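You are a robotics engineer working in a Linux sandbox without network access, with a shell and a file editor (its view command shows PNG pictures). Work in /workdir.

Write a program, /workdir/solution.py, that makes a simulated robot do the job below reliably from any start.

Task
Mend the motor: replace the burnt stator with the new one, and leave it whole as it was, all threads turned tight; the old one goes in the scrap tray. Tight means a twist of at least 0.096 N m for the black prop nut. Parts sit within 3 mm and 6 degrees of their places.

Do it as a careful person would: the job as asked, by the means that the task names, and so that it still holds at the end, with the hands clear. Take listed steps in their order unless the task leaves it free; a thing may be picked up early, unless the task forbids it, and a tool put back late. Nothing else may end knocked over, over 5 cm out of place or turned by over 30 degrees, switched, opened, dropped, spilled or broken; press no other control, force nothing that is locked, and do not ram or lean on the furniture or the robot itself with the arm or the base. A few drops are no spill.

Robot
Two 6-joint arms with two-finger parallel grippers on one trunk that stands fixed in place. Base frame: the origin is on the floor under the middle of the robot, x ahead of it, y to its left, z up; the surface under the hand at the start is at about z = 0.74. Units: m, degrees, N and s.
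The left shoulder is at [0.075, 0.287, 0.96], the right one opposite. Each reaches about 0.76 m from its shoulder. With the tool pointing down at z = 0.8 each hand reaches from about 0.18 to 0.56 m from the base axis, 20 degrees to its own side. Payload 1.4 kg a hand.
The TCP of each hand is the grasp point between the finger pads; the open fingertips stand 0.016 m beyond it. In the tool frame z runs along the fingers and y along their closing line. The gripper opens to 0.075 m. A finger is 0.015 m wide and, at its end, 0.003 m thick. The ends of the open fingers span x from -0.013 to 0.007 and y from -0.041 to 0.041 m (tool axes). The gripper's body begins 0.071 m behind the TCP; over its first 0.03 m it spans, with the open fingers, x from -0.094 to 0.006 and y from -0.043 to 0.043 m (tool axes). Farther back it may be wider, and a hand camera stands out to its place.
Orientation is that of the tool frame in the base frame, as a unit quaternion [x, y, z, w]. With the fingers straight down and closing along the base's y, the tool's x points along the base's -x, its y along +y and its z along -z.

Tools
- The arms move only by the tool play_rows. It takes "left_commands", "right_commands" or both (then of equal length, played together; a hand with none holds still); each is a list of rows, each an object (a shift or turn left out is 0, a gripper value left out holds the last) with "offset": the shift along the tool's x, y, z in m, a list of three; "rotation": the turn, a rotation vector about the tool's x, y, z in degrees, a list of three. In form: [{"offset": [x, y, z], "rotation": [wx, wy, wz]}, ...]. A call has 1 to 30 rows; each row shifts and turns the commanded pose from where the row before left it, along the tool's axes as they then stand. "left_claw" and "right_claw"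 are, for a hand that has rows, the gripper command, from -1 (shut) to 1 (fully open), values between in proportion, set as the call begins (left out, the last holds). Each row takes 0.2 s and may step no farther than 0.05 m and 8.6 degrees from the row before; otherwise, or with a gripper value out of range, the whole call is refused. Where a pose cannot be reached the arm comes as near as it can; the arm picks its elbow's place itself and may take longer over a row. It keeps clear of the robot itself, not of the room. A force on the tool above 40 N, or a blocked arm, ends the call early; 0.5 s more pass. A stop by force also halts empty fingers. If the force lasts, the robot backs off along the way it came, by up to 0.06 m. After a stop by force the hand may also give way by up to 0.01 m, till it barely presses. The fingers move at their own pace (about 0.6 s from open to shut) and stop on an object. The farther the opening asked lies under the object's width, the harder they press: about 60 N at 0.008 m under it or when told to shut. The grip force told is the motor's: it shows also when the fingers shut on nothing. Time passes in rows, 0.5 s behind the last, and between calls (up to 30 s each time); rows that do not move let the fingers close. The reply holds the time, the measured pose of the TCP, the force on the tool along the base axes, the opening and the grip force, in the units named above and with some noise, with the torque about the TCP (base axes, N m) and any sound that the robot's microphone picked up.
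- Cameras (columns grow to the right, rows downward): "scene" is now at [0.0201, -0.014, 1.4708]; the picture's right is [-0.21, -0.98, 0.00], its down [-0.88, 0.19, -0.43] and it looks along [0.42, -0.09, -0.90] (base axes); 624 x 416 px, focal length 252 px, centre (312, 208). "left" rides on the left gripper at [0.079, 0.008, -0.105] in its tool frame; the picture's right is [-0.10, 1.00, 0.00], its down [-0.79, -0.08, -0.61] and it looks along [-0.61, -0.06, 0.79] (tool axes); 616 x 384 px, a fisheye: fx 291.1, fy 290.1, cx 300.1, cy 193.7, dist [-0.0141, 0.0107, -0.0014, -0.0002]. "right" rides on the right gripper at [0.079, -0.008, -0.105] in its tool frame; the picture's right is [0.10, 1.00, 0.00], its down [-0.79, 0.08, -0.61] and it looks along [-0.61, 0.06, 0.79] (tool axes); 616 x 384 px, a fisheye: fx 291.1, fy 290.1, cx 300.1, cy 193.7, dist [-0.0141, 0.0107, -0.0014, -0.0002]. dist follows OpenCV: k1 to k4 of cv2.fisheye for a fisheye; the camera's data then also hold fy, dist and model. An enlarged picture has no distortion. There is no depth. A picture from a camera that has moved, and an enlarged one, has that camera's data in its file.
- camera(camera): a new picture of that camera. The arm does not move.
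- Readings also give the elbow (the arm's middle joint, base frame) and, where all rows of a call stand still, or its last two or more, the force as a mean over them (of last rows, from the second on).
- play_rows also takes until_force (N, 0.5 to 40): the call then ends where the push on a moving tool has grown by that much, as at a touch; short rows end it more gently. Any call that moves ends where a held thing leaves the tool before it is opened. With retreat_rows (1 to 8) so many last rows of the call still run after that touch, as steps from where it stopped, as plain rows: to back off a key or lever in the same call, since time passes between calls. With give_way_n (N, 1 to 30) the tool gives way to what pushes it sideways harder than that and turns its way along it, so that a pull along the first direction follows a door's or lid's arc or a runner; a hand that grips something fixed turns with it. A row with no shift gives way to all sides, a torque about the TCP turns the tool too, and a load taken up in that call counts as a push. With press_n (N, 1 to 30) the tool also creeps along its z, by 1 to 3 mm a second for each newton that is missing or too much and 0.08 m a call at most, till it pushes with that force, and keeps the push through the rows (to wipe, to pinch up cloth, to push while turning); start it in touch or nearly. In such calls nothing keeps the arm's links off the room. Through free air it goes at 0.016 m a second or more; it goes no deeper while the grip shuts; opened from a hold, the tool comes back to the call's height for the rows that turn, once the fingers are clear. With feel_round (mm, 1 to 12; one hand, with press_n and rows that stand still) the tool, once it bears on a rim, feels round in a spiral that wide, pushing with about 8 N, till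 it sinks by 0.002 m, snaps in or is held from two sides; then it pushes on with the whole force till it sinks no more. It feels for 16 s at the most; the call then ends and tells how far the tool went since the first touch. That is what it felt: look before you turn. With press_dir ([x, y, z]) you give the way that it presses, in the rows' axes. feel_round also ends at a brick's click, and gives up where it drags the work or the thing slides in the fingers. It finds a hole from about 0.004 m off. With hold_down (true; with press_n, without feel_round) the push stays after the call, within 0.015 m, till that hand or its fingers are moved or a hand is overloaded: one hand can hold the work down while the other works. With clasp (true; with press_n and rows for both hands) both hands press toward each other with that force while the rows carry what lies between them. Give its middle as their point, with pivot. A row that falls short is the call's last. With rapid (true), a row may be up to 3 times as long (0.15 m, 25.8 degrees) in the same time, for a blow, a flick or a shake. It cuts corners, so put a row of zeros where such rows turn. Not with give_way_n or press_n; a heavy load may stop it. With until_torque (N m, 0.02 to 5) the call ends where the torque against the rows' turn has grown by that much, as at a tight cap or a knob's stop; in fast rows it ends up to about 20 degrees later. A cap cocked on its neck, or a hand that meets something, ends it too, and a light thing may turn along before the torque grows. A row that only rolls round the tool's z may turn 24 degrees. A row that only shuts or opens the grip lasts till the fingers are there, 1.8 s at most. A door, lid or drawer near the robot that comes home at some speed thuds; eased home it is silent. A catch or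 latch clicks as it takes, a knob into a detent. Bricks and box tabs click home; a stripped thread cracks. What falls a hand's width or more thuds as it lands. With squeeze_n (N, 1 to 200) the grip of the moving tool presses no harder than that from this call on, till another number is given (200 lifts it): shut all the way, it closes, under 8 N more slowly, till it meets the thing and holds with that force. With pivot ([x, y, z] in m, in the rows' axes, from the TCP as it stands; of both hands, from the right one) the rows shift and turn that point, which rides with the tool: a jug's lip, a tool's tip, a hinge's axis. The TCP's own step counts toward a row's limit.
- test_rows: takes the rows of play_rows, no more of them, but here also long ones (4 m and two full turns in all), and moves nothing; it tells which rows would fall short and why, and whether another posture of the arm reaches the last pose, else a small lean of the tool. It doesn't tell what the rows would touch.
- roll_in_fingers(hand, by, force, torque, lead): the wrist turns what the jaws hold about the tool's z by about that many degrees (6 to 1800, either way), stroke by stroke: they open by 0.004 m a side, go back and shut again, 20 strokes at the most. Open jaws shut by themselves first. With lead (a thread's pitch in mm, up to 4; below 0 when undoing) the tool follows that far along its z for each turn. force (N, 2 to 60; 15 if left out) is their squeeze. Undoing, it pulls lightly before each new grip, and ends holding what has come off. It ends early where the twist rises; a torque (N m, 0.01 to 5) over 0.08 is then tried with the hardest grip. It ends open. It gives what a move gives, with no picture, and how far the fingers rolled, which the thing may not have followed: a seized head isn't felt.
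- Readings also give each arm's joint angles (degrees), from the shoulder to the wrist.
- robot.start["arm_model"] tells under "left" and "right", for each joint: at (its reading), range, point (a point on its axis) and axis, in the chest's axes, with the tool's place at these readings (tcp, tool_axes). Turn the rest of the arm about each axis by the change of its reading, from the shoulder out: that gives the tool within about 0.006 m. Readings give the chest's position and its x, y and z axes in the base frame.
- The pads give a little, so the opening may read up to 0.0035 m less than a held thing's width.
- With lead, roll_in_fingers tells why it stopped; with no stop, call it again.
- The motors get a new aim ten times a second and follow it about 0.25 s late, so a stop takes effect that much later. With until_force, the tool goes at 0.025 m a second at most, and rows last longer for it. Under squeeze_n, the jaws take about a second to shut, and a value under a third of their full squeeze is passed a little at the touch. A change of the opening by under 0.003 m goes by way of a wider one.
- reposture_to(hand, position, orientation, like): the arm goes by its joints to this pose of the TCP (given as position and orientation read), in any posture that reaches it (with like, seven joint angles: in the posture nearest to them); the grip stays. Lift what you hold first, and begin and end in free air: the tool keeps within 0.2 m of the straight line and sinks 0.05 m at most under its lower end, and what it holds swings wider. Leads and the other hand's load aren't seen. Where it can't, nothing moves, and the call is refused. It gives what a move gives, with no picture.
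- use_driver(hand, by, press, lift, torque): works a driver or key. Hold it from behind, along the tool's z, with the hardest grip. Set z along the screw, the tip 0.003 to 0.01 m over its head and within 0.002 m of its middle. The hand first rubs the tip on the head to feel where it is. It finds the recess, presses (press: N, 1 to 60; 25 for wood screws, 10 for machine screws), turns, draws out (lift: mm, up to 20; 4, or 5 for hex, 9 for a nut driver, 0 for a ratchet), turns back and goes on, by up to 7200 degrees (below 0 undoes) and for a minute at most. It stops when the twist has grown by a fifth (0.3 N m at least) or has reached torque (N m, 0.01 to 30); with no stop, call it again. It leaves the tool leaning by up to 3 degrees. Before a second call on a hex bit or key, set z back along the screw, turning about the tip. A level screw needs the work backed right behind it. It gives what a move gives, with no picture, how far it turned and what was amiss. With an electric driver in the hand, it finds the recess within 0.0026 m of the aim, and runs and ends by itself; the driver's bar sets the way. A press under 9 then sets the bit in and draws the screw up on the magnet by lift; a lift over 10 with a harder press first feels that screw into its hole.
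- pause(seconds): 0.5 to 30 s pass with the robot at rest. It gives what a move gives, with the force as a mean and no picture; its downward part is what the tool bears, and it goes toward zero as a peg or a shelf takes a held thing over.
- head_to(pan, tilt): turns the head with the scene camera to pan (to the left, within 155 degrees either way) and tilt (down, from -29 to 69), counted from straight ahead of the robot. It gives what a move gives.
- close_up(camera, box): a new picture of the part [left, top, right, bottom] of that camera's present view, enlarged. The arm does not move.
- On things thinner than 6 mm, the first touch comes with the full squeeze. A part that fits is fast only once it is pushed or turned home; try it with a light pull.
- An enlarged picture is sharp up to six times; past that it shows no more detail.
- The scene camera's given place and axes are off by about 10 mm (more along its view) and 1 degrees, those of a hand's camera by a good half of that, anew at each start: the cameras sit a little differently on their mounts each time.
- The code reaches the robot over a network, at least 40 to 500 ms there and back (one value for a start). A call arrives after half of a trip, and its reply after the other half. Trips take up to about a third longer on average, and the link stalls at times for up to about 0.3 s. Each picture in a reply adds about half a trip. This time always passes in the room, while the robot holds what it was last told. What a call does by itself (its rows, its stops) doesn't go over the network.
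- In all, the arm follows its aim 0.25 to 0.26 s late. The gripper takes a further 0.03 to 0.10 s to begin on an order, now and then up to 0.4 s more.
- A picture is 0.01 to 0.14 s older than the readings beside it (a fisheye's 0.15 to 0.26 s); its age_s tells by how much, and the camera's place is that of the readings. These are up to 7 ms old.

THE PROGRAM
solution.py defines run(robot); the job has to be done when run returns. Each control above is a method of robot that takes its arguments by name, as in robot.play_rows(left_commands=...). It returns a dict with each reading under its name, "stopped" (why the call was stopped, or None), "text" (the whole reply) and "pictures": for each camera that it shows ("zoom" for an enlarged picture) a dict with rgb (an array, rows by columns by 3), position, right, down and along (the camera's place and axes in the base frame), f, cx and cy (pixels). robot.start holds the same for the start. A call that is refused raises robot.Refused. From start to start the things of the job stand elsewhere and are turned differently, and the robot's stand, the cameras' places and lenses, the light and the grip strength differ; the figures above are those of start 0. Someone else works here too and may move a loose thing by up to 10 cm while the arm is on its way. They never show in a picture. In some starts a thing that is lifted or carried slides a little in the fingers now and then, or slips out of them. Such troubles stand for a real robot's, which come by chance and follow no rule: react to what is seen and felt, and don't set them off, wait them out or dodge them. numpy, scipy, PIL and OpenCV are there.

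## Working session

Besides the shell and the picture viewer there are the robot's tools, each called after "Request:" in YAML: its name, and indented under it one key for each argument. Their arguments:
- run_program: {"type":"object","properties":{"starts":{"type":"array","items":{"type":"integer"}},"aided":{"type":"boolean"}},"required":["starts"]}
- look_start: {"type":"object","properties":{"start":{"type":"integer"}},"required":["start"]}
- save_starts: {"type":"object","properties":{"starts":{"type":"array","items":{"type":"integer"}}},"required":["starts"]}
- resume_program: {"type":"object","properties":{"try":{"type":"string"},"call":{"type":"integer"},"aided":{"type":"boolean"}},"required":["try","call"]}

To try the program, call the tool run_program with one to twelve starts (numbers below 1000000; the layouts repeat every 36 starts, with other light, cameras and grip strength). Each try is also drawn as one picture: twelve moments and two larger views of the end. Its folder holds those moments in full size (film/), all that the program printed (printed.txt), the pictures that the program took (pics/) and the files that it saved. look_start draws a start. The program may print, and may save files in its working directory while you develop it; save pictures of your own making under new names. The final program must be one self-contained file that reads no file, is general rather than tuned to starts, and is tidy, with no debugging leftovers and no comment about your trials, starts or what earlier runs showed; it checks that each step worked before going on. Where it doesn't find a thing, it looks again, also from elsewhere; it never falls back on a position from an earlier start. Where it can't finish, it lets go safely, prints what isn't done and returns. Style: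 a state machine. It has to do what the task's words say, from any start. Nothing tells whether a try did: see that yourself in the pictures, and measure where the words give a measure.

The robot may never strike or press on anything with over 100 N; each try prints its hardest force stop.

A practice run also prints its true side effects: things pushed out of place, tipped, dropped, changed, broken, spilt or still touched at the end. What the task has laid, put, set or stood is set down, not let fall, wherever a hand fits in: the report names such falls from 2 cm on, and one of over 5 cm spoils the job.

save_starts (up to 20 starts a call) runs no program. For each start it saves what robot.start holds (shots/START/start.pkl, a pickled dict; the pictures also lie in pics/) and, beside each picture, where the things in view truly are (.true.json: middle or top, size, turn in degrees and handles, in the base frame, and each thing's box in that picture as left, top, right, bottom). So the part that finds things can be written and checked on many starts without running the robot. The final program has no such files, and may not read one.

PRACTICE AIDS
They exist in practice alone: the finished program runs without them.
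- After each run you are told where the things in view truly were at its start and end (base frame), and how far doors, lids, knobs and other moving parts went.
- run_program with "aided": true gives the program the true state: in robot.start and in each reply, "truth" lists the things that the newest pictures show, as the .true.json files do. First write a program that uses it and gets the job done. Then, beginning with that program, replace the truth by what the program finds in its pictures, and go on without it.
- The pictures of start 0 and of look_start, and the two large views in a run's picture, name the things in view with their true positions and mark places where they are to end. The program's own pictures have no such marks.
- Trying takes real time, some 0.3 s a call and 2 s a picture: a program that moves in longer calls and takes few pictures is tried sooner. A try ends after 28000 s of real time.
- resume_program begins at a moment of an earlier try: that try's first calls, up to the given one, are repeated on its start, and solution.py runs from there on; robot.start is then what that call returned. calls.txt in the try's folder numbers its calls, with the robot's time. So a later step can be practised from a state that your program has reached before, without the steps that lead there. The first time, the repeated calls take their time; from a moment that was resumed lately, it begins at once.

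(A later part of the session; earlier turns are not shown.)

View /tmp/m.png

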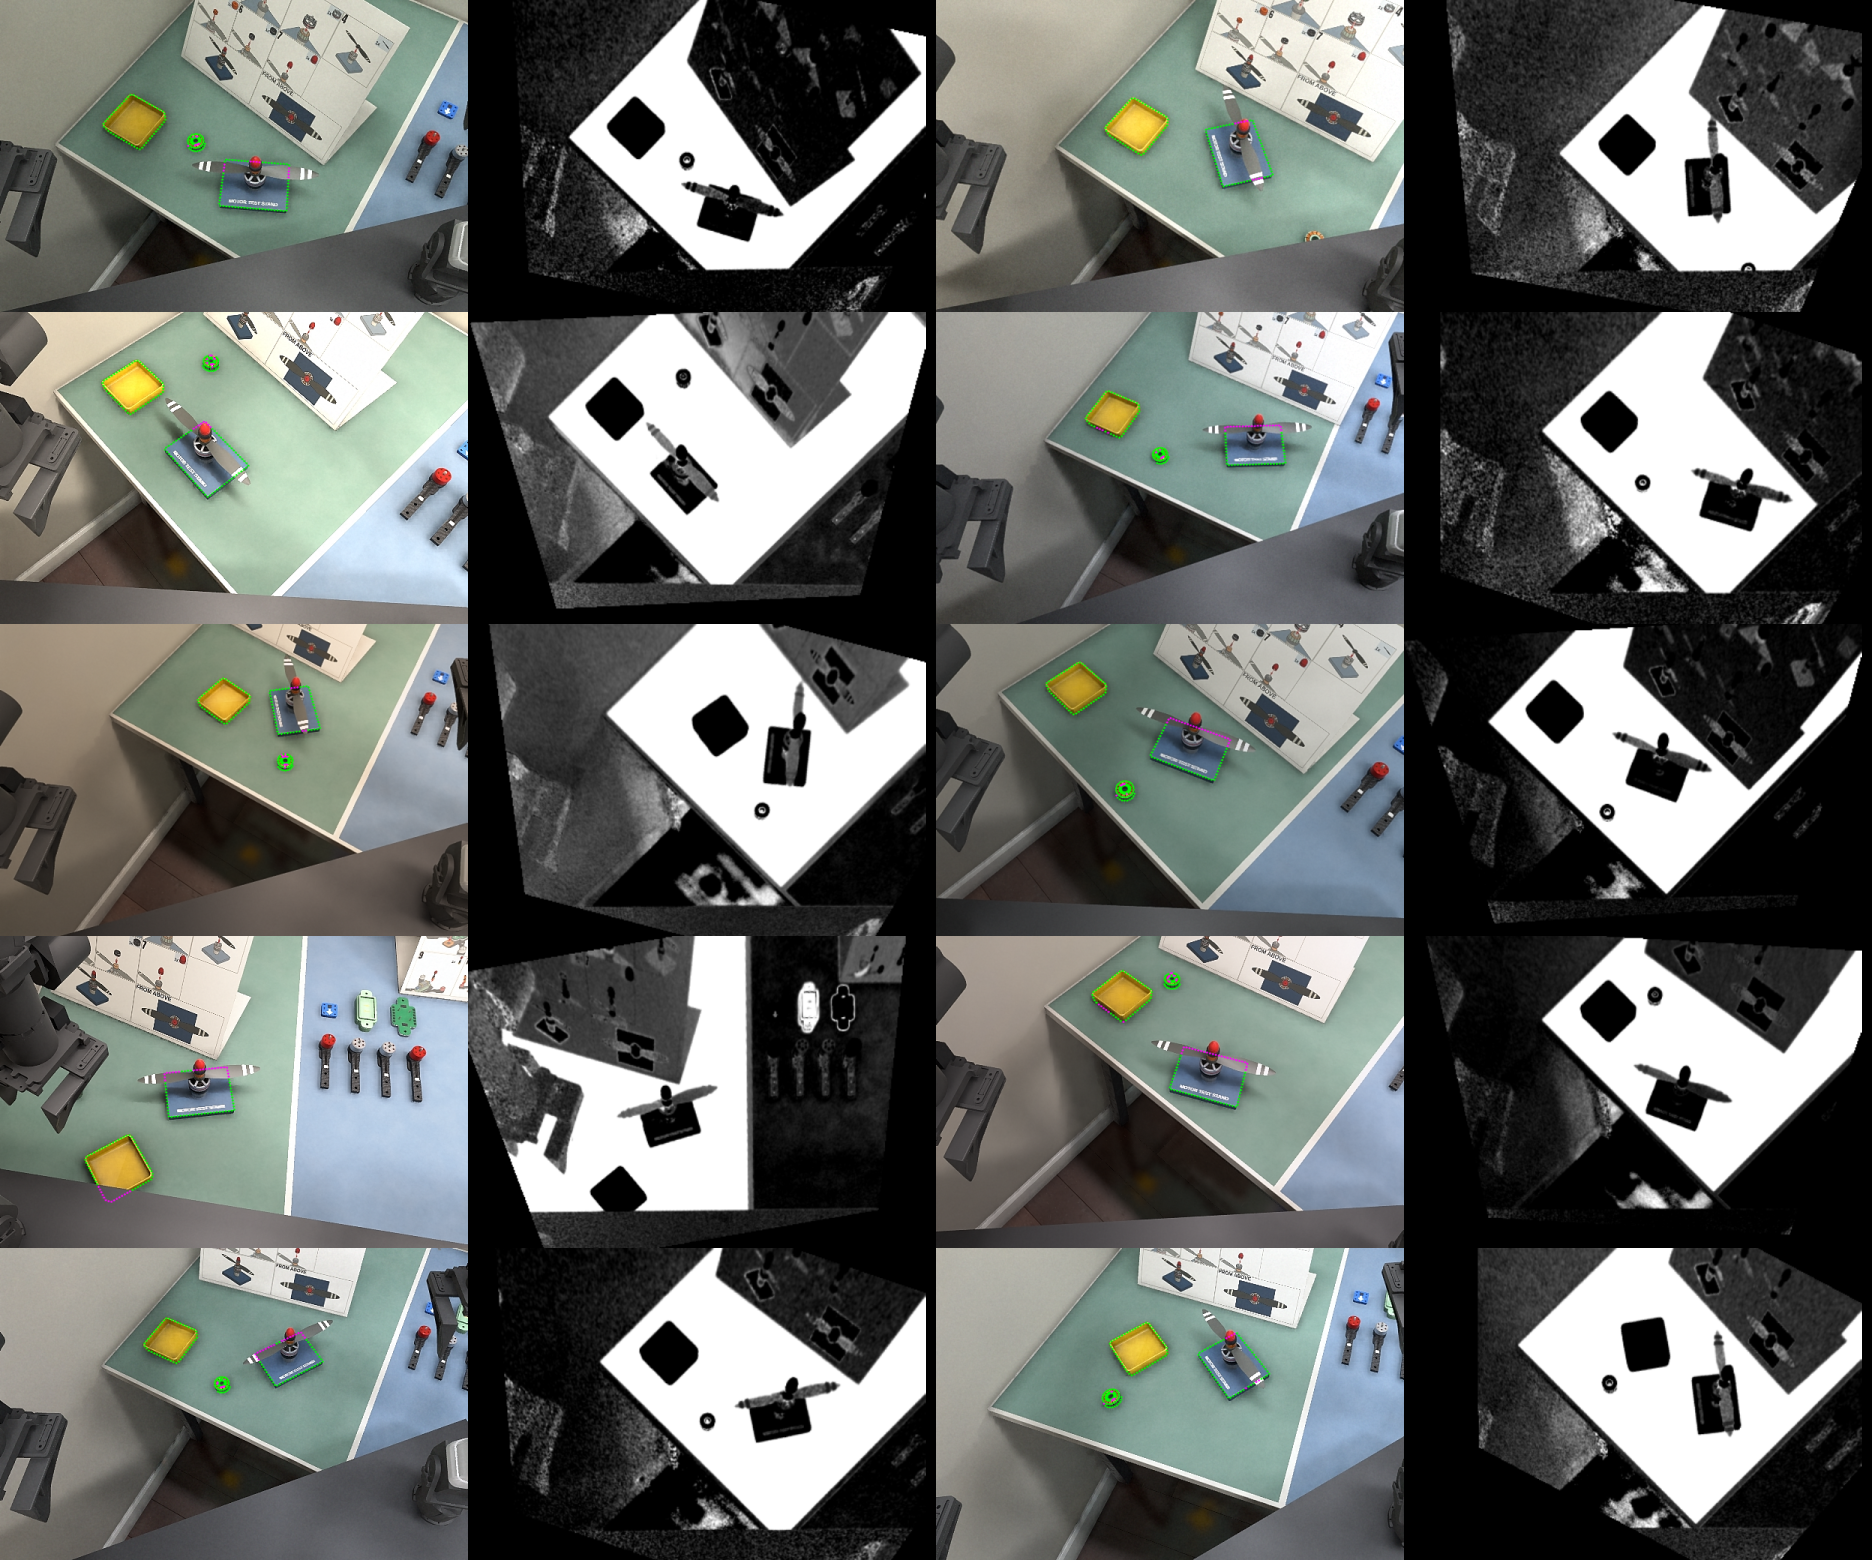

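```bash
cd /workdir/dev; ls -la . src; cat mk.sh; cat src/a_geom.py src/b_model.py
```

```text
.:
total 6400
drwxr-xr-x 5 agent agent   4096 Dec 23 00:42 .
drwxr-xr-x 7 agent agent   4096 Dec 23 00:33 ..
drwxr-xr-x 2 agent agent   4096 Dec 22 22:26 __pycache__
-rw-r--r-- 1 agent agent   2223 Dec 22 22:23 base0.py
-rw-r--r-- 1 agent agent   1586 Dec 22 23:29 devlog.py
-rw-r--r-- 1 agent agent  28671 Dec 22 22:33 err.pkl
-rw-r--r-- 1 agent agent   4494 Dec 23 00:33 exp0.py
-rw-r--r-- 1 agent agent    650 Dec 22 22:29 f1.py
-rw-r--r-- 1 agent agent   1127 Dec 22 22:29 f2.py
-rw-r--r-- 1 agent agent   3589 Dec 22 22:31 f3.py
-rw-r--r-- 1 agent agent 710949 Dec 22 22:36 k1.pkl
-rw-r--r-- 1 agent agent 710983 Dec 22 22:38 k2.pkl
-rw-r--r-- 1 agent agent 710983 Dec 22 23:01 k3.pkl
-rw-r--r-- 1 agent agent 710983 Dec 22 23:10 k4.pkl
-rw-r--r-- 1 agent agent 710983 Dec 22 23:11 k5.pkl
-rw-r--r-- 1 agent agent 710983 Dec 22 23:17 k6.pkl
-rw-r--r-- 1 agent agent 710983 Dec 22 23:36 k7.pkl
-rw-r--r-- 1 agent agent 710983 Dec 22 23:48 k8.pkl
-rw-r--r-- 1 agent agent 710983 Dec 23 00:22 k9.pkl
-rw-r--r-- 1 agent agent   1691 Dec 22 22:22 kin.py
-rw-r--r-- 1 agent agent    674 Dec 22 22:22 kin0.py
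-rw-r--r-- 1 agent agent    731 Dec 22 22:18 lay.py
-rw-r--r-- 1 agent agent    116 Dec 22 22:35 mk.sh
-rw-r--r-- 1 agent agent    666 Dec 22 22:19 mont.py
-rw-r--r-- 1 agent agent   1690 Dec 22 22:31 s1.py
-rw-r--r-- 1 agent agent   3224 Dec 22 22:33 s2.py
-rw-r--r-- 1 agent agent   2784 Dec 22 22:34 s3.py
drwxr-xr-x 2 agent agent   4096 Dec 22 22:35 src
drwxr-xr-x 2 agent agent   4096 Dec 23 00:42 src_old
-rw-r--r-- 1 agent agent    301 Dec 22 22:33 t.py
-rw-r--r-- 1 agent agent   1063 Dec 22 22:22 top.py
-rw-r--r-- 1 agent agent   1249 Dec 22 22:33 u.py
-rw-r--r-- 1 agent agent   1472 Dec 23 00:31 v1.py
-rw-r--r-- 1 agent agent    885 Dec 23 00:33 v2.py
-rw-r--r-- 1 agent agent   3229 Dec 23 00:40 v3.py
-rw-r--r-- 1 agent agent   1282 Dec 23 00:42 v4.py

src:
total 44
drwxr-xr-x 2 agent agent  4096 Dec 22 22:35 .
drwxr-xr-x 5 agent agent  4096 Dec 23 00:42 ..
-rw-r--r-- 1 agent agent  2664 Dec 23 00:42 a_geom.py
-rw-r--r-- 1 agent agent  4410 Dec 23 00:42 b_model.py
-rw-r--r-- 1 agent agent 12801 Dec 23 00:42 c_vision.py
-rw-r--r-- 1 agent agent  6778 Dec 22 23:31 d_arm.py
cd /workdir/dev; cat src/a_geom.py devlog.py src/b_model.py src/c_vision.py src/d_arm.py exp0.py - > ../solution.py
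import itertools
from collections import namedtuple

import cv2
import numpy as np
from scipy.spatial.transform import Rotation

# ---------------------------------------------------------------- geometry

UP = np.array([0.0, 0.0, 1.0])
DOWN = np.diag([-1.0, 1.0, -1.0])


def rot(axis, degrees):
    c, s = np.cos(np.radians(degrees)), np.sin(np.radians(degrees))
    return np.array({"x": [[1, 0, 0], [0, c, -s], [0, s, c]],
                     "y": [[c, 0, s], [0, 1, 0], [-s, 0, c]],
                     "z": [[c, -s, 0], [s, c, 0], [0, 0, 1]]}[axis])


def turn(vector):
    return Rotation.from_rotvec(vector).as_matrix()


def turn_vector(matrix):
    return Rotation.from_matrix(matrix).as_rotvec()


def pose(position=(0, 0, 0), axes=np.eye(3)):
    out = np.eye(4)
    out[:3, :3], out[:3, 3] = axes, position
    return out


def inverse(frame):
    return pose(-frame[:3, :3].T @ frame[:3, 3], frame[:3, :3].T)


def carried(frame, points):
    return np.asarray(points) @ frame[:3, :3].T + frame[:3, 3]


def nudged(frame, step):
    """The frame shifted by step[:3] and turned by step[3:], in its own axes."""
    return frame @ pose(step[:3], turn(step[3:]))


def raised(frame, height):
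    return pose(frame[:3, 3] + height * UP, frame[:3, :3])


def turned(frame, degrees, axis="z"):
    return frame @ pose(axes=rot(axis, degrees))


def distance(first, second):
    """How far apart two frames are, seen from above."""
    return np.linalg.norm(first[:2, 3] - second[:2, 3])


def unit(vectors):
    return vectors / (np.linalg.norm(vectors, axis=-1, keepdims=True) + 1e-12)


def wrapped(degrees, period=360.0):
    return (degrees + period / 2) % period - period / 2


def heading(frame):
    return np.degrees(np.arctan2(frame[1, 0], frame[0, 0]))


def tool_axes(yaw, lean=0.0):
    """Fingers down, the camera looking toward yaw, the tips swung that way by lean."""
    return rot("z", yaw) @ rot("y", -lean) @ DOWN


def revolved(*profile, count=48):
    """Points of a convex round body; the profile holds (radius, height) in mm."""
    angles = np.linspace(0, 2 * np.pi, count, endpoint=False)
    return np.vstack([np.c_[r * np.cos(angles), r * np.sin(angles), np.full(count, z)]
                      for r, z in profile]) / 1000


def box(xs, ys, zs):
    """Corners of a box whose bounds are given in mm."""
    return np.array(list(itertools.product(xs, ys, zs))) / 1000


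def lattice(size, spacing=0.007):
    """Points that fill a box which stands on the origin."""
    ticks = [np.linspace(-side / 2, side / 2, int(side / spacing) + 2) for side in size]
    return np.array(list(itertools.product(*ticks))) + size[2] / 2 * UP


# ---------------------------------------------------------------- what the robot and the things look like

TABLE = 0.74
OPENING = 0.075
PAD = pose((0, 0, 0.01))

# The outline of one finger in tool axes, y counted from its pad: up the pad's edge, down the back.
FINGER = np.array([(-38.8, 0, -32), (-16.9, 0, 1.9), (-4.5, 0, 15.5), (5.6, 0, 15.4),
                   (6.7, 2.5, 16), (6.7, 7.5, -12.2), (7, 18.9, -40)]) / 1000
FINGER_ROOT = box((-60, 7), (0, 32), (-71,))
PALM = box((-94, 12), (-75, 75), (-68, -100))

# A convex piece of a thing. Its outline shows in the named colour; a solid one hides those after it.
Piece = namedtuple("Piece", "colour body solid", defaults=[True])


def rim(radius, height, colour="any"):
    return Piece(colour, revolved((radius, height)), False)


def around(count, body):
    return [body @ rot("z", 360 * k / count) for k in range(count)]


def placed(frame, pieces):
    return [piece._replace(body=carried(frame, piece.body)) for piece in pieces]


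def unmarked(pieces):
    """The same pieces, there only to hide what lies behind them."""
    return [piece._replace(colour=None) for piece in pieces]


def rounded(corner, half_length, half_width):
    return np.vstack([corner + spot for spot in box((-half_length, half_length), (-half_width, half_width), (0,))])


BLADE = np.array([point for r, half, high, low in (
    (11, 6.3, 8, 3), (25, 9.1, 8.5, 3), (40, 11.5, 8.5, 3.1), (55, 12.6, 8.1, 3.3), (70, 12, 7.6, 3.8),
    (85, 10.2, 7.1, 4.1), (100, 8, 6.5, 4.7), (115, 2.5, 6.1, 5.1)) for point in ((r, half, high), (r, -half, low))]) / 1000
SPINNER = [Piece("red", revolved((9, 0), (9, 9), (6.9, 15), (1.6, 20)))]
NUT = [Piece("dark", revolved((11.6, 3), (11.6, 12)))]
COLLAR = [rim(3.3, 9), Piece("orange", revolved((9, 0), (9.5, 0.5), (9.5, 8.5), (9, 9)))]
PROPELLER = [rim(3.3, 10), Piece("any", revolved((10.6, 10))),
             *(Piece("any", blade) for blade in around(2, BLADE)), Piece("any", revolved((11, 0.2), (11, 9.5)))]
BELL = [rim(3.3, 22), rim(7.15, 22), Piece(None, revolved((7.4, 14), (7.4, 22))),
        *(Piece("any", spoke) for spoke in around(6, box((6, 20.5), (-1.87, 1.87), (15, 17.8)))),
        rim(18.15, 13.9), Piece("any", revolved((21, 0.3), (21, 13.5)), False),
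        Piece(None, revolved((21, 8.3), (21, 13.5))), Piece("red", revolved((21, 5), (21, 8))),
        Piece(None, revolved((21, 0), (21, 5)))]
WINDINGS = np.vstack(around(12, box((15.9,), (-3, 3), (12.5, 14.7))))
TEETH = np.vstack(around(12, box((17.5,), (-3.3, 3.3), (0.9, 12.5))))
NEW_STATOR = [rim(7.35, 14.7), Piece("any", revolved((10, 14.5))), Piece("orange", WINDINGS), Piece("any", TEETH)]
BURNT_STATOR = [rim(7.35, 14.7), Piece("any", revolved((10, 14.5))), Piece("dark", np.vstack([WINDINGS, TEETH]))]
TRAY = [Piece("yellow", rounded(revolved((5, 0), (8, 21), (7.5, 24), count=16), 40, 40))]
BASE = [Piece(None, revolved((20, 39), (20, 46))), Piece(None, revolved((15, 16), (15, 40))),
        Piece("blue", rounded(revolved((2, 14), (1.85, 14.8), (1.4, 15.4), (0.8, 15.85), (0, 16), count=8), 63, 48))]
POST = Piece("any", revolved((7, 46), (7, 64.5), (5.7, 67.5)))
POST_TOP, SHAFT_TOP = 0.0675, 0.116
TRAY_FLOOR = 0.004
THREAD_PITCH, THREAD_LENGTH = 0.001, 0.006


def shaft(start):
    return Piece("any", revolved((3, min(1000 * start, 114)), (3, 114), (1.8, 116)))


class Thing:
    """A thing of the job. Lengths are given in mm; its frame lies in the middle of its underside.

    period: the turn after which it looks the same, 0 if it is round. seat: its height on the stand.
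    width and foot: how wide it is where the fingers take it, and how far up that begins.
    gates: its heights at which its bore meets the end of the shaft or of the post.
    """

    def __init__(self, name, pieces, colour, size, period=0, seat=0, width=0, foot=0, gates=(116,)):
        self.name, self.pieces, self.colour, self.period = name, pieces, colour, period
        self.size, self.gates = np.array(size) / 1000, np.array(gates) / 1000
        self.seat, self.width, self.foot = seat / 1000, (width or size[1]) / 1000, foot / 1000
        self.points = lattice(self.size)
        self.frame = None
        self.home = 0.0

    def turns(self, frame, step=7.5):
        """The frame, turned through all the looks that the thing has."""
        return [turned(frame, wrapped(yaw, self.period or 360)) for yaw in np.arange(0, self.period or 1, step)]
```

```bash
cd /workdir/dev; cat src/c_vision.py src/d_arm.py; cat devlog.py
```

```text
# ---------------------------------------------------------------- pictures

def ramp(values, low, high):
    return np.clip((values - low) / (high - low), 0, 1)


def sample(image, pixels):
    """Values of an image at pixel positions of any shape."""
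    flat = np.asarray(pixels, np.float32).reshape(-1, 2)
    padded = np.resize(flat, (len(flat) // 1024 + 1, 1024, 2))
    values = cv2.remap(image, padded, None, cv2.INTER_LINEAR, borderMode=cv2.BORDER_REPLICATE)
    return values.reshape(-1, *image.shape[2:])[:len(flat)].reshape(*pixels.shape[:-1], *image.shape[2:])


def camera_pose(picture):
    return pose(picture["position"], turn(turn_vector(np.c_[picture["right"], picture["down"], picture["along"]])))


def mat_colour(rgb):
    r, g, b = np.moveaxis(rgb + 4, 2, 0)
    mat = (r * b < 0.79 * g * g) & (r * b > 0.45 * g * g) & (r < g) & (b < 1.1 * g) & (g > 45) & (g < 250)
    return np.median(rgb[mat if mat.mean() > 0.01 else g > 0] + 1, axis=0)


class View:
    """An undistorted picture, with its colours taken relative to the green mat's."""

    def __init__(self, picture, green=None):
        self.rgb = cv2.GaussianBlur(np.asarray(picture["rgb"], np.float32), (0, 0), 0.7)
        self.size = np.array(self.rgb.shape[1::-1])
        self.f = picture["f"]
        self.centre = np.array([picture["cx"], picture["cy"]]) - 0.5
        self.camera = camera_pose(picture)
        self.green = mat_colour(self.rgb[::4, ::4]) if green is None else green
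        self.colours = self.rgb / self.green
        self.maps = {}
        self.hidden = self.cover([])
        self.picture = picture  #DEV

    def map(self, name):
        """An image that is high where the picture has the named colour."""
        if name not in self.maps:
            r, g, b = np.moveaxis(self.colours, 2, 0)
            light = (r + g + b) / 3
            self.maps[name] = {
                "mat": lambda: ramp(np.hypot(r + b - 2 * g, 0.8 * (r - b)) / (light + 0.05), 0.30, 0.12),
                "grey": lambda: (1 - self.map("mat")) / 2,
                "black": lambda: 0.75 - light,
                "blue": lambda: 2 * np.maximum(b - np.maximum(g, 0.9 * r), 0),
                "red": lambda: np.maximum(r - 1.4 * g - 2 * np.maximum(g - b, 0), 0),
                "orange": lambda: np.maximum(np.minimum(r - 1.5 * g, 2.5 * (g - b)), 0),
                "yellow": lambda: np.maximum(g - 1.3 * b - np.maximum(r - 1.9 * g, 0), 0),
                "dark": lambda: -np.minimum(light, 1.2),
                "any": lambda: self.colours * 0.6,
            }[name]().astype(np.float32)
        return self.maps[name]

    def slopes(self, name, scale):
        """How a colour's map changes to the right and downward, over about scale pixels."""
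        if (name, scale) not in self.maps:
            smooth = cv2.GaussianBlur(self.map(name), (0, 0), 0.8 * scale)
            self.maps[name, scale] = [2.5 * scale * np.gradient(smooth, axis=axis) for axis in (1, 0)]
        return self.maps[name, scale]

    def pixels(self, points):
        """Where points given in the camera's axes show."""
        return points[..., :2] / np.maximum(points[..., 2:], 1e-3) * self.f + self.centre

    def rays(self, pixels):
        flat = (np.asarray(pixels, float) - self.centre) / self.f
        return np.concatenate([flat, np.ones_like(flat[..., :1])], axis=-1)

    def shows(self, pixels, margin=2):
        return np.all((pixels >= margin) & (pixels <= self.size - 1 - margin), axis=-1)

    def cover(self, bodies, grow=0, mask=None):
        """Mask of what convex bodies, given in the camera's axes, cover."""
        mask = np.zeros(self.rgb.shape[:2], np.uint8) if mask is None else mask
        for body in bodies:
            hull = cv2.convexHull(np.clip(self.pixels(body), -9999, 9999).round().astype(np.int32))
            cv2.fillConvexPoly(mask, hull, 1)
            if grow:
                cv2.polylines(mask, [hull], True, 1, 2 * grow)
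        return mask


def outline(view, frame, body, spacing=4.0):
    """Points of a convex body that lie on its outline, with their pixels and outward normals."""
    seen = carried(frame, body)
    pixels = view.pixels(seen)
    first = cv2.convexHull(pixels.astype(np.float32), returnPoints=False)[:, 0]
    second = np.roll(first, -1)
    sides = pixels[second] - pixels[first]
    ends = np.r_[0, np.cumsum(np.linalg.norm(sides, axis=1))]
    marks = np.linspace(0, ends[-1], int(np.clip(ends[-1] / spacing, 24, 240)), endpoint=False)
    side = np.searchsorted(ends, marks, side="right") - 1
    share = (marks - ends[side]) / np.diff(ends)[side]
    a, b = first[side], second[side]
    share = share * seen[a, 2] / (share * seen[a, 2] + (1 - share) * seen[b, 2])
    points = body[a] + share[:, None] * (body[b] - body[a])
    return points, view.pixels(carried(frame, points)), unit(sides[side, ::-1] * [1, -1])


def contours(view, frame, pieces):
    """What shows of each piece's outline: its colour, points, pixels and normals."""
    hidden = view.hidden.copy()
    for colour, body, solid in pieces:
        if colour:
            points, pixels, normals = outline(view, frame, body)
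            keep = sample(hidden, pixels) == 0
            yield colour, points[keep], pixels[keep], normals[keep]
        if solid:
            view.cover([carried(frame, body)], 2, hidden)


def nearest_edges(view, colour, pixels, normals, reach):
    """How far out along each normal the named colour ends, and how clearly it does."""
    steps = np.arange(-reach - 1, reach + 1.01, 0.5)
    line = pixels[:, None] + steps[None, :, None] * normals[:, None]
    across = (normals[:, ::-1] * [1, -1])[:, None]
    values = sum(sample(view.map(colour), line + k * across) for k in (-1, 0, 1)) / 3
    fall = values[:, :-4] - values[:, 4:]
    if fall.ndim == 3:
        fall = np.linalg.norm(fall, axis=2)
    steps = steps[2:-2]
    peaks = (fall[:, 1:-1] >= fall[:, :-2]) & (fall[:, 1:-1] > fall[:, 2:])
    merit = peaks * np.sqrt(np.maximum(fall[:, 1:-1], 0)) * np.exp(-0.5 * (steps[1:-1] / reach) ** 2)
    best, rows = merit.argmax(axis=1) + 1, np.arange(len(pixels))
    before, at, after = fall[rows, best - 1], fall[rows, best], fall[rows, best + 1]
    shift = np.clip(0.25 * (after - before) / np.maximum(2 * at - before - after, 1e-6), -0.25, 0.25)
    return steps[best] + shift, at * (merit.max(axis=1) > 0)


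def fit(view, frame, drawing, slack, reaches, shift=(0, 0)):
    """Move a frame, given in the camera's axes, till its contours lie on the picture's edges.

    drawing(frame) yields the contours; slack is how far the frame may be off in each of its six
    freedoms, and shift is a first move in pixels. Returns the frame and the share of points met.
    """
    spread = np.diag(np.square(slack))
    ray = view.rays(view.pixels(frame[:3, 3]) + shift)
    across = np.c_[np.eye(2), -ray[:2]]
    rows = np.c_[across @ frame[:3, :3], np.zeros((2, 3))]
    total = -spread @ rows.T @ np.linalg.solve(rows @ spread @ rows.T, across @ frame[:3, 3])
    frame, prior = nudged(frame, total), np.linalg.inv(spread)
    for reach in reaches:
        found = []
        for colour, points, pixels, normals in drawing(frame):
            keep = view.shows(pixels)
            if keep.any():
                points, pixels, normals = points[keep], pixels[keep], normals[keep]
                gaps, strength = nearest_edges(view, colour, pixels, normals, reach)
                found.append((points, pixels + gaps[:, None] * normals, normals, ramp(strength, 0.03, 0.13)))
        if not found:
            return frame, 0.0
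        points, edges, normals, trust = (np.concatenate(column) for column in zip(*found))
        for scale in np.maximum(np.array([1.0, 0.5, 0.3, 0.2]) * reach, 0.6):
            seen = carried(frame, points)
            gaps = ((edges - view.pixels(seen)) * normals).sum(axis=1)
            slope = np.c_[normals, -(normals * seen[:, :2]).sum(axis=1) / seen[:, 2]]
            slope = slope * view.f / seen[:, 2:] @ frame[:3, :3]
            rows = np.c_[slope, np.cross(points, slope)]
            weighted = rows.T * (trust / (1 + (gaps / scale) ** 2) ** 2) / 4
            step = np.linalg.solve(weighted @ rows + prior, weighted @ gaps - prior @ total)
            frame, total = nudged(frame, step), total + step
    met = (np.abs(gaps) < 1.5) & (trust > 0.3)
    view.last = (view.pixels(carried(frame, points)), edges, met)  #DEV
    return frame, met.sum() / max(len(met), 24)


def best_shifts(view, drawn, reach, count=3):
    """The shifts in pixels, within reach, that best lay drawn contours on edges, each with its merit."""
    step = max(1, round(reach / 18))
    grid = np.arange(-reach, reach + 1, step, dtype=np.float32)
    shifts = np.stack(np.meshgrid(grid, grid), axis=-1).reshape(-1, 1, 2)
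    merit = np.zeros(len(shifts), np.float32)
    for colour, _, pixels, normals in drawn:
        if len(pixels):
            spots, normals = shifts + pixels[::2].astype(np.float32), normals[::2].astype(np.float32)
            dx, dy = (np.atleast_3d(sample(image, spots)) for image in view.slopes(colour, step))
            fall = -dx * normals[:, :1] - dy * normals[:, 1:]
            fall = np.linalg.norm(fall, axis=2) if colour == "any" else fall[..., 0]
            askew = np.linalg.norm(dx * normals[:, 1:] - dy * normals[:, :1], axis=2)
            merit += (np.tanh(np.maximum(fall - 1.5 * askew, 0) / 0.1) * view.shows(spots)).sum(axis=1)
    peaks = np.flatnonzero(merit == cv2.dilate(merit.reshape(len(grid), -1), np.ones((5, 5))).ravel())
    return [(merit[k], shifts[k, 0]) for k in peaks[np.argsort(-merit[peaks])[:count]]]


def locate(view, pieces, guesses, reach, slack):
    """The pose, within reach of one of the guesses, at which pieces best fit a view, and how well."""
    def drawing(frame):
        return contours(view, frame, pieces)

    starts = []
    for guess in guesses:
        frame = inverse(view.camera) @ guess
        pixels = max(reach * view.f / max(frame[2, 3], 0.05), 2)
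        starts += [(merit, shift, frame) for merit, shift in best_shifts(view, drawing(frame), pixels)]
    starts.sort(key=lambda start: -start[0])
    frame, share = max((fit(view, frame, drawing, slack, (10, 5, 3, 2), shift) for _, shift, frame in starts[:3]),
                       key=lambda result: result[1])
    fit(view, frame, drawing, [1e-6] * 6, (2,))  #DEV
    return view.camera @ frame, share


def coloured(view, thing, frame):
    """The share of a thing's picture that has its colour."""
    inside = view.cover([carried(inverse(view.camera) @ frame, piece.body) for piece in thing.pieces]) > view.hidden
    return (view.map(thing.colour)[inside] > 0.15).sum() / max(inside.sum(), 1)


CELL = 0.0025
FIELD = np.stack(np.meshgrid(np.arange(0.1, 0.85, CELL), np.arange(-0.55, 0.55, CELL), [TABLE], indexing="ij"), -1)[:, :, 0]


def from_above(view, image, height=0.0):
    """An image of a view laid out over the table's cells; 0 where the view doesn't show them."""
    pixels = view.pixels(carried(inverse(view.camera), FIELD + height * UP))
    return sample(np.float32(image) * (view.hidden == 0), pixels) * view.shows(pixels)


def footprint(thing, yaw, margin=0.0):
    """A filter over the cells that a thing covers, with a margin round it."""
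    half = thing.size[:2] / 2 + margin
    ticks = np.arange(-int(np.hypot(*half) / CELL), int(np.hypot(*half) / CELL) + 1) * CELL
    spots = np.abs(np.stack(np.meshgrid(ticks, ticks, indexing="ij"), -1) @ rot("z", yaw)[:2, :2]) / half
    return np.float32((spots.max(axis=2) if thing.period >= 90 else np.linalg.norm(spots, axis=2)) <= 1)


def likely_places(view, thing, count=3):
    """Poses at which a patch of a thing's colour and shape lies on the mat, the likeliest first."""
    height = min(thing.size[2], 0.012)
    patch = from_above(view, ramp(view.map(thing.colour), 0.1, 0.3), height)
    mat = from_above(view, view.map("mat"), height)
    yaws = np.arange(0, thing.period, 5) if thing.period >= 90 else [0]
    scores = []
    for yaw in yaws:
        inside, near, far = (footprint(thing, yaw, margin) for margin in (0, 0.007, 0.02))
        ring = (cv2.filter2D(mat, -1, far) - cv2.filter2D(mat, -1, near)) / (far.sum() - near.sum())
        scores.append(cv2.filter2D(patch, -1, inside) / inside.sum() * ramp(ring, 0.15, 0.9))
    score, best = np.max(scores, axis=0), np.argmax(scores, axis=0)
    for _ in range(count):
        cell = np.unravel_index(score.argmax(), score.shape)
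        if score[cell] < 0.1:
            return
        log("likely", thing.name, FIELD[cell][:2], yaws[best[cell]], round(float(score[cell]), 2))  #DEV
        yield pose(FIELD[cell], rot("z", yaws[best[cell]]))
        score[np.linalg.norm(FIELD - FIELD[cell], axis=2) < max(thing.size[0] / 2, 0.03)] = 0


# ---------------------------------------------------------------- the arms

class Trouble(Exception):
    """A step did not work."""


JOINT_RANGE = np.array([(-148, 173), (-88, 118), (2, 175), (-88, 88), (2, 178), (-118, 118)])


def posture(side, tool):
    """Joint angles for a tool pose, and the length that the stretched arm has to spare."""
    sign = 1 if side == "right" else -1
    wrist = carried(tool, (-0.044, 0, -0.1663)) - (0.06, -0.3 * sign, 0.96)
    swing = np.degrees(np.arctan2(wrist[1], wrist[0]))
    local = rot("z", -swing) @ tool[:3, :3] @ DOWN
    pitch = np.arctan2(local[0, 2], local[2, 2])
    roll, spin = -np.arcsin(local[1, 2]), np.arctan2(local[1, 0], local[1, 1])
    out, up = np.hypot(*wrist[:2]) + 0.074 * np.sin(pitch) - 0.02, wrist[2] + 0.074 * np.cos(pitch)
    upper, fore, span = 0.264, 0.25224, np.hypot(out, up)
    bend = np.arccos(np.clip((span ** 2 - upper ** 2 - fore ** 2) / (2 * upper * fore), -1, 1))
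    shoulder = np.arctan2(out, up) - np.arctan2(fore * np.sin(bend), upper + fore * np.cos(bend))
    shoulder, elbow, pitch, roll, spin = np.degrees([shoulder, bend + 0.2402, pitch, roll, spin])
    angles = [sign * swing, shoulder, elbow, pitch - shoulder - elbow + 180, 90 - sign * roll, -sign * spin]
    return np.array(angles), upper + fore - span


class Arm:
    """One arm with its gripper and camera. Poses are true ones, as far as the camera has told."""

    def __init__(self, robot, readings, side):
        self.robot, self.readings, self.side = robot, readings, side
        self.lens = robot.start["pictures"][side]
        camera = pose(self.lens["position"], turn(turn_vector(
            np.c_[self.lens["right"], self.lens["down"], self.lens["along"]])))
        self.mount = inverse(camera) @ self.read
        self.shift, self.twist = np.zeros(3), np.eye(3)
        self.aim = self.read

    def reading(self, name):
        return self.readings[f"{self.side}_{name}"]

    @property
    def read(self):
        return pose(self.reading("position"), Rotation.from_quat(self.reading("orientation")).as_matrix())

    @property
    def tool(self):
        return pose(self.read[:3, 3] + self.shift, self.twist @ self.read[:3, :3])

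    @property
    def camera(self):
        return self.tool @ inverse(self.mount)

    @property
    def width(self):
        return self.reading("gripper_width")

    def as_read(self, tool):
        return pose(tool[:3, 3] - self.shift, self.twist.T @ tool[:3, :3])

    def learn(self, tool):
        """Take note of where the tool truly is now."""
        self.shift, self.twist = tool[:3, 3] - self.read[:3, 3], tool[:3, :3] @ self.read[:3, :3].T

    def call(self, control, **arguments):
        reply = getattr(self.robot, control)(**arguments)
        self.readings.update(reply)
        log_call(self, control, arguments, reply)  #DEV
        return reply

    def play(self, rows, opening=None, **options):
        options[f"{self.side}_commands"] = rows
        if opening is not None:
            options[f"{self.side}_claw"] = float(np.clip(2 * opening / OPENING - 1, -1, 1))
        return self.call("play_rows", **options)

    def drive(self, aims, step=0.03, rest=3, **options):
        """Move the commanded pose through aims, which are poses as read."""
        rows = []
        for aim in aims:
            way = aim[:3, 3] - self.aim[:3, 3]
            spin = turn_vector(self.aim[:3, :3].T @ aim[:3, :3])
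            count = int(max(np.linalg.norm(way) / step, np.degrees(np.linalg.norm(spin)) / 8)) + 1
            for k in range(count):
                axes = self.aim[:3, :3] @ turn(spin * k / count)
                rows.append({"offset": (way @ axes / count).tolist(), "rotation": np.degrees(spin / count).tolist()})
            self.aim = aim
        rows += [{"offset": [0, 0, 0]}] * rest
        for first in range(0, len(rows), 30):
            reply = self.play(rows[first:first + 30], **options)
            if reply["stopped"]:
                self.aim = self.read
                break
        return reply

    def go(self, *tools, **options):
        return self.drive([self.as_read(tool) for tool in tools], **options)

    def nudge(self, tool, **options):
        """Add to the command what the tool lacks of a pose, which works off the joints' friction."""
        now = self.tool
        return self.drive([pose(self.aim[:3, 3] + tool[:3, 3] - now[:3, 3],
                                tool[:3, :3] @ now[:3, :3].T @ self.aim[:3, :3])], **options)

    def look(self, point, half=135):
        """An enlarged picture about a point, half pixels of the plain picture to each side."""
        ray = carried(inverse(self.camera), point)
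        middle = unit(ray[:2]) * np.arctan2(np.hypot(*ray[:2]), ray[2]) * self.lens["f"]
        size = np.array(self.lens["rgb"].shape[1::-1])
        middle = np.clip(middle + (self.lens["cx"], self.lens["cy"]), half, size - half).round()
        box = [int(edge) for edge in np.r_[middle - half, middle + half]]
        return View(self.robot.close_up(camera=self.side, box=box)["pictures"]["zoom"])

    def hand_bodies(self):
        """The fingers and the palm as convex bodies in the camera's axes."""
        pieces = (np.vstack([FINGER[1:6], FINGER[5] * (1, 0, 1)]), np.vstack([FINGER[[0, 1, 5, 6]], FINGER_ROOT]))
        fingers = [(piece + (0, self.width / 2, 0)) * (1, sign, 1) for piece in pieces for sign in (1, -1)]
        return [carried(self.mount, body) for body in fingers + [PALM]]

    def find_fingers(self):
        """Learn how the camera sits on the hand, from how the open fingers show in it."""
        view = self.look(carried(self.tool, (0, 0, -0.003)), 130)

        def contours(frame):
            for sign in (1, -1):
                corners = (FINGER + (0, self.width / 2, 0)) * (1, sign, 1)
                sides = np.tile(np.diff(corners, axis=0), (12, 1))
                points = np.tile(corners[:-1], (12, 1)) + np.repeat(np.linspace(0.1, 0.9, 12), 6)[:, None] * sides
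                pixels = view.pixels(carried(frame, points))
                along = unit(view.pixels(carried(frame, points + 0.01 * sign * sides)) - pixels)
                yield "dark", points, pixels, along[:, ::-1] * (1, -1)

        tries = []
        for depth in np.linspace(-0.016, 0.016, 7):
            frame = pose((0, 0, depth)) @ self.mount
            frame = pose(np.r_[best_shifts(view, contours(frame), 40)[0] * frame[2, 3] / view.f, 0]) @ frame
            tries.append(fit(view, frame, contours, [0.01] * 3 + [0.007] * 3, (10, 5, 3, 2)))
        frame, shares = max(tries, key=lambda entry: sum(entry[1]))
        log("fingers", self.side, np.round(shares, 2))  #DEV
        if min(shares) > 0.7:
            self.mount = frame
        return min(shares) > 0.7

import pickle, os, time
np.set_printoptions(precision=4,suppress=True,linewidth=200)
_N=[0,0]
def log(*a): print('[%d]'%_N[0],*a)
_STD=('t:','left_','right_','chest','head pan',"right joints allow","left joints allow")
def log_call(arm,control,arguments,reply):
    extra=[l for l in reply['text'].split('\n') if not l.startswith(_STD)]
    a={k:(round(v,3) if isinstance(v,float) else v) for k,v in arguments.items() if 'commands' not in k and k!='hand'}
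    n=len(arguments.get(arm.side+'_commands',[]))
    print(' .%d'%_N[0],control[:4],arm.side[0],n,a or '','t',reply['t'],'p',(arm.tool[:3,3]*1000).round(1),'lag',((arm.read-arm.aim)[:3,3]*1000).round(1),np.degrees(turn_vector(arm.read[:3,:3]@arm.aim[:3,:3].T)).round(1),'F',arm.reading('contact_force'),'Tz',arm.reading('wrist_torque')[2],'w',round(arm.width*1000,1),arm.reading('gripper_force'),' | '.join(extra))
class Spy:
    def __init__(s,robot): s._r=robot; s.start=robot.start; s.Refused=robot.Refused; s.last=dict(robot.start); s.truth={}
    def __getattr__(s,n):
        def f(**k):
            r=getattr(s._r,n)(**k); _N[0]+=1
            s.last.update(r)
            for t in r.get('truth') or []: s.truth[t['name']]=t
            return r
        return f
def show(view,tag):
    im=view.rgb.astype('u1')
    if hasattr(view,'last'):
        uv,e,met=view.last[:3]
        for q,m in zip(uv,met): cv2.circle(im,tuple(np.round(np.clip(q,-999,1999)*16).astype(int)),12,(0,255,0) if m else (255,0,255),-1,cv2.LINE_AA,4)
    os.makedirs('dbg',exist_ok=True)
    cv2.imwrite('dbg/%03d_%s.jpg'%(_N[0],tag),im[...,::-1])
```

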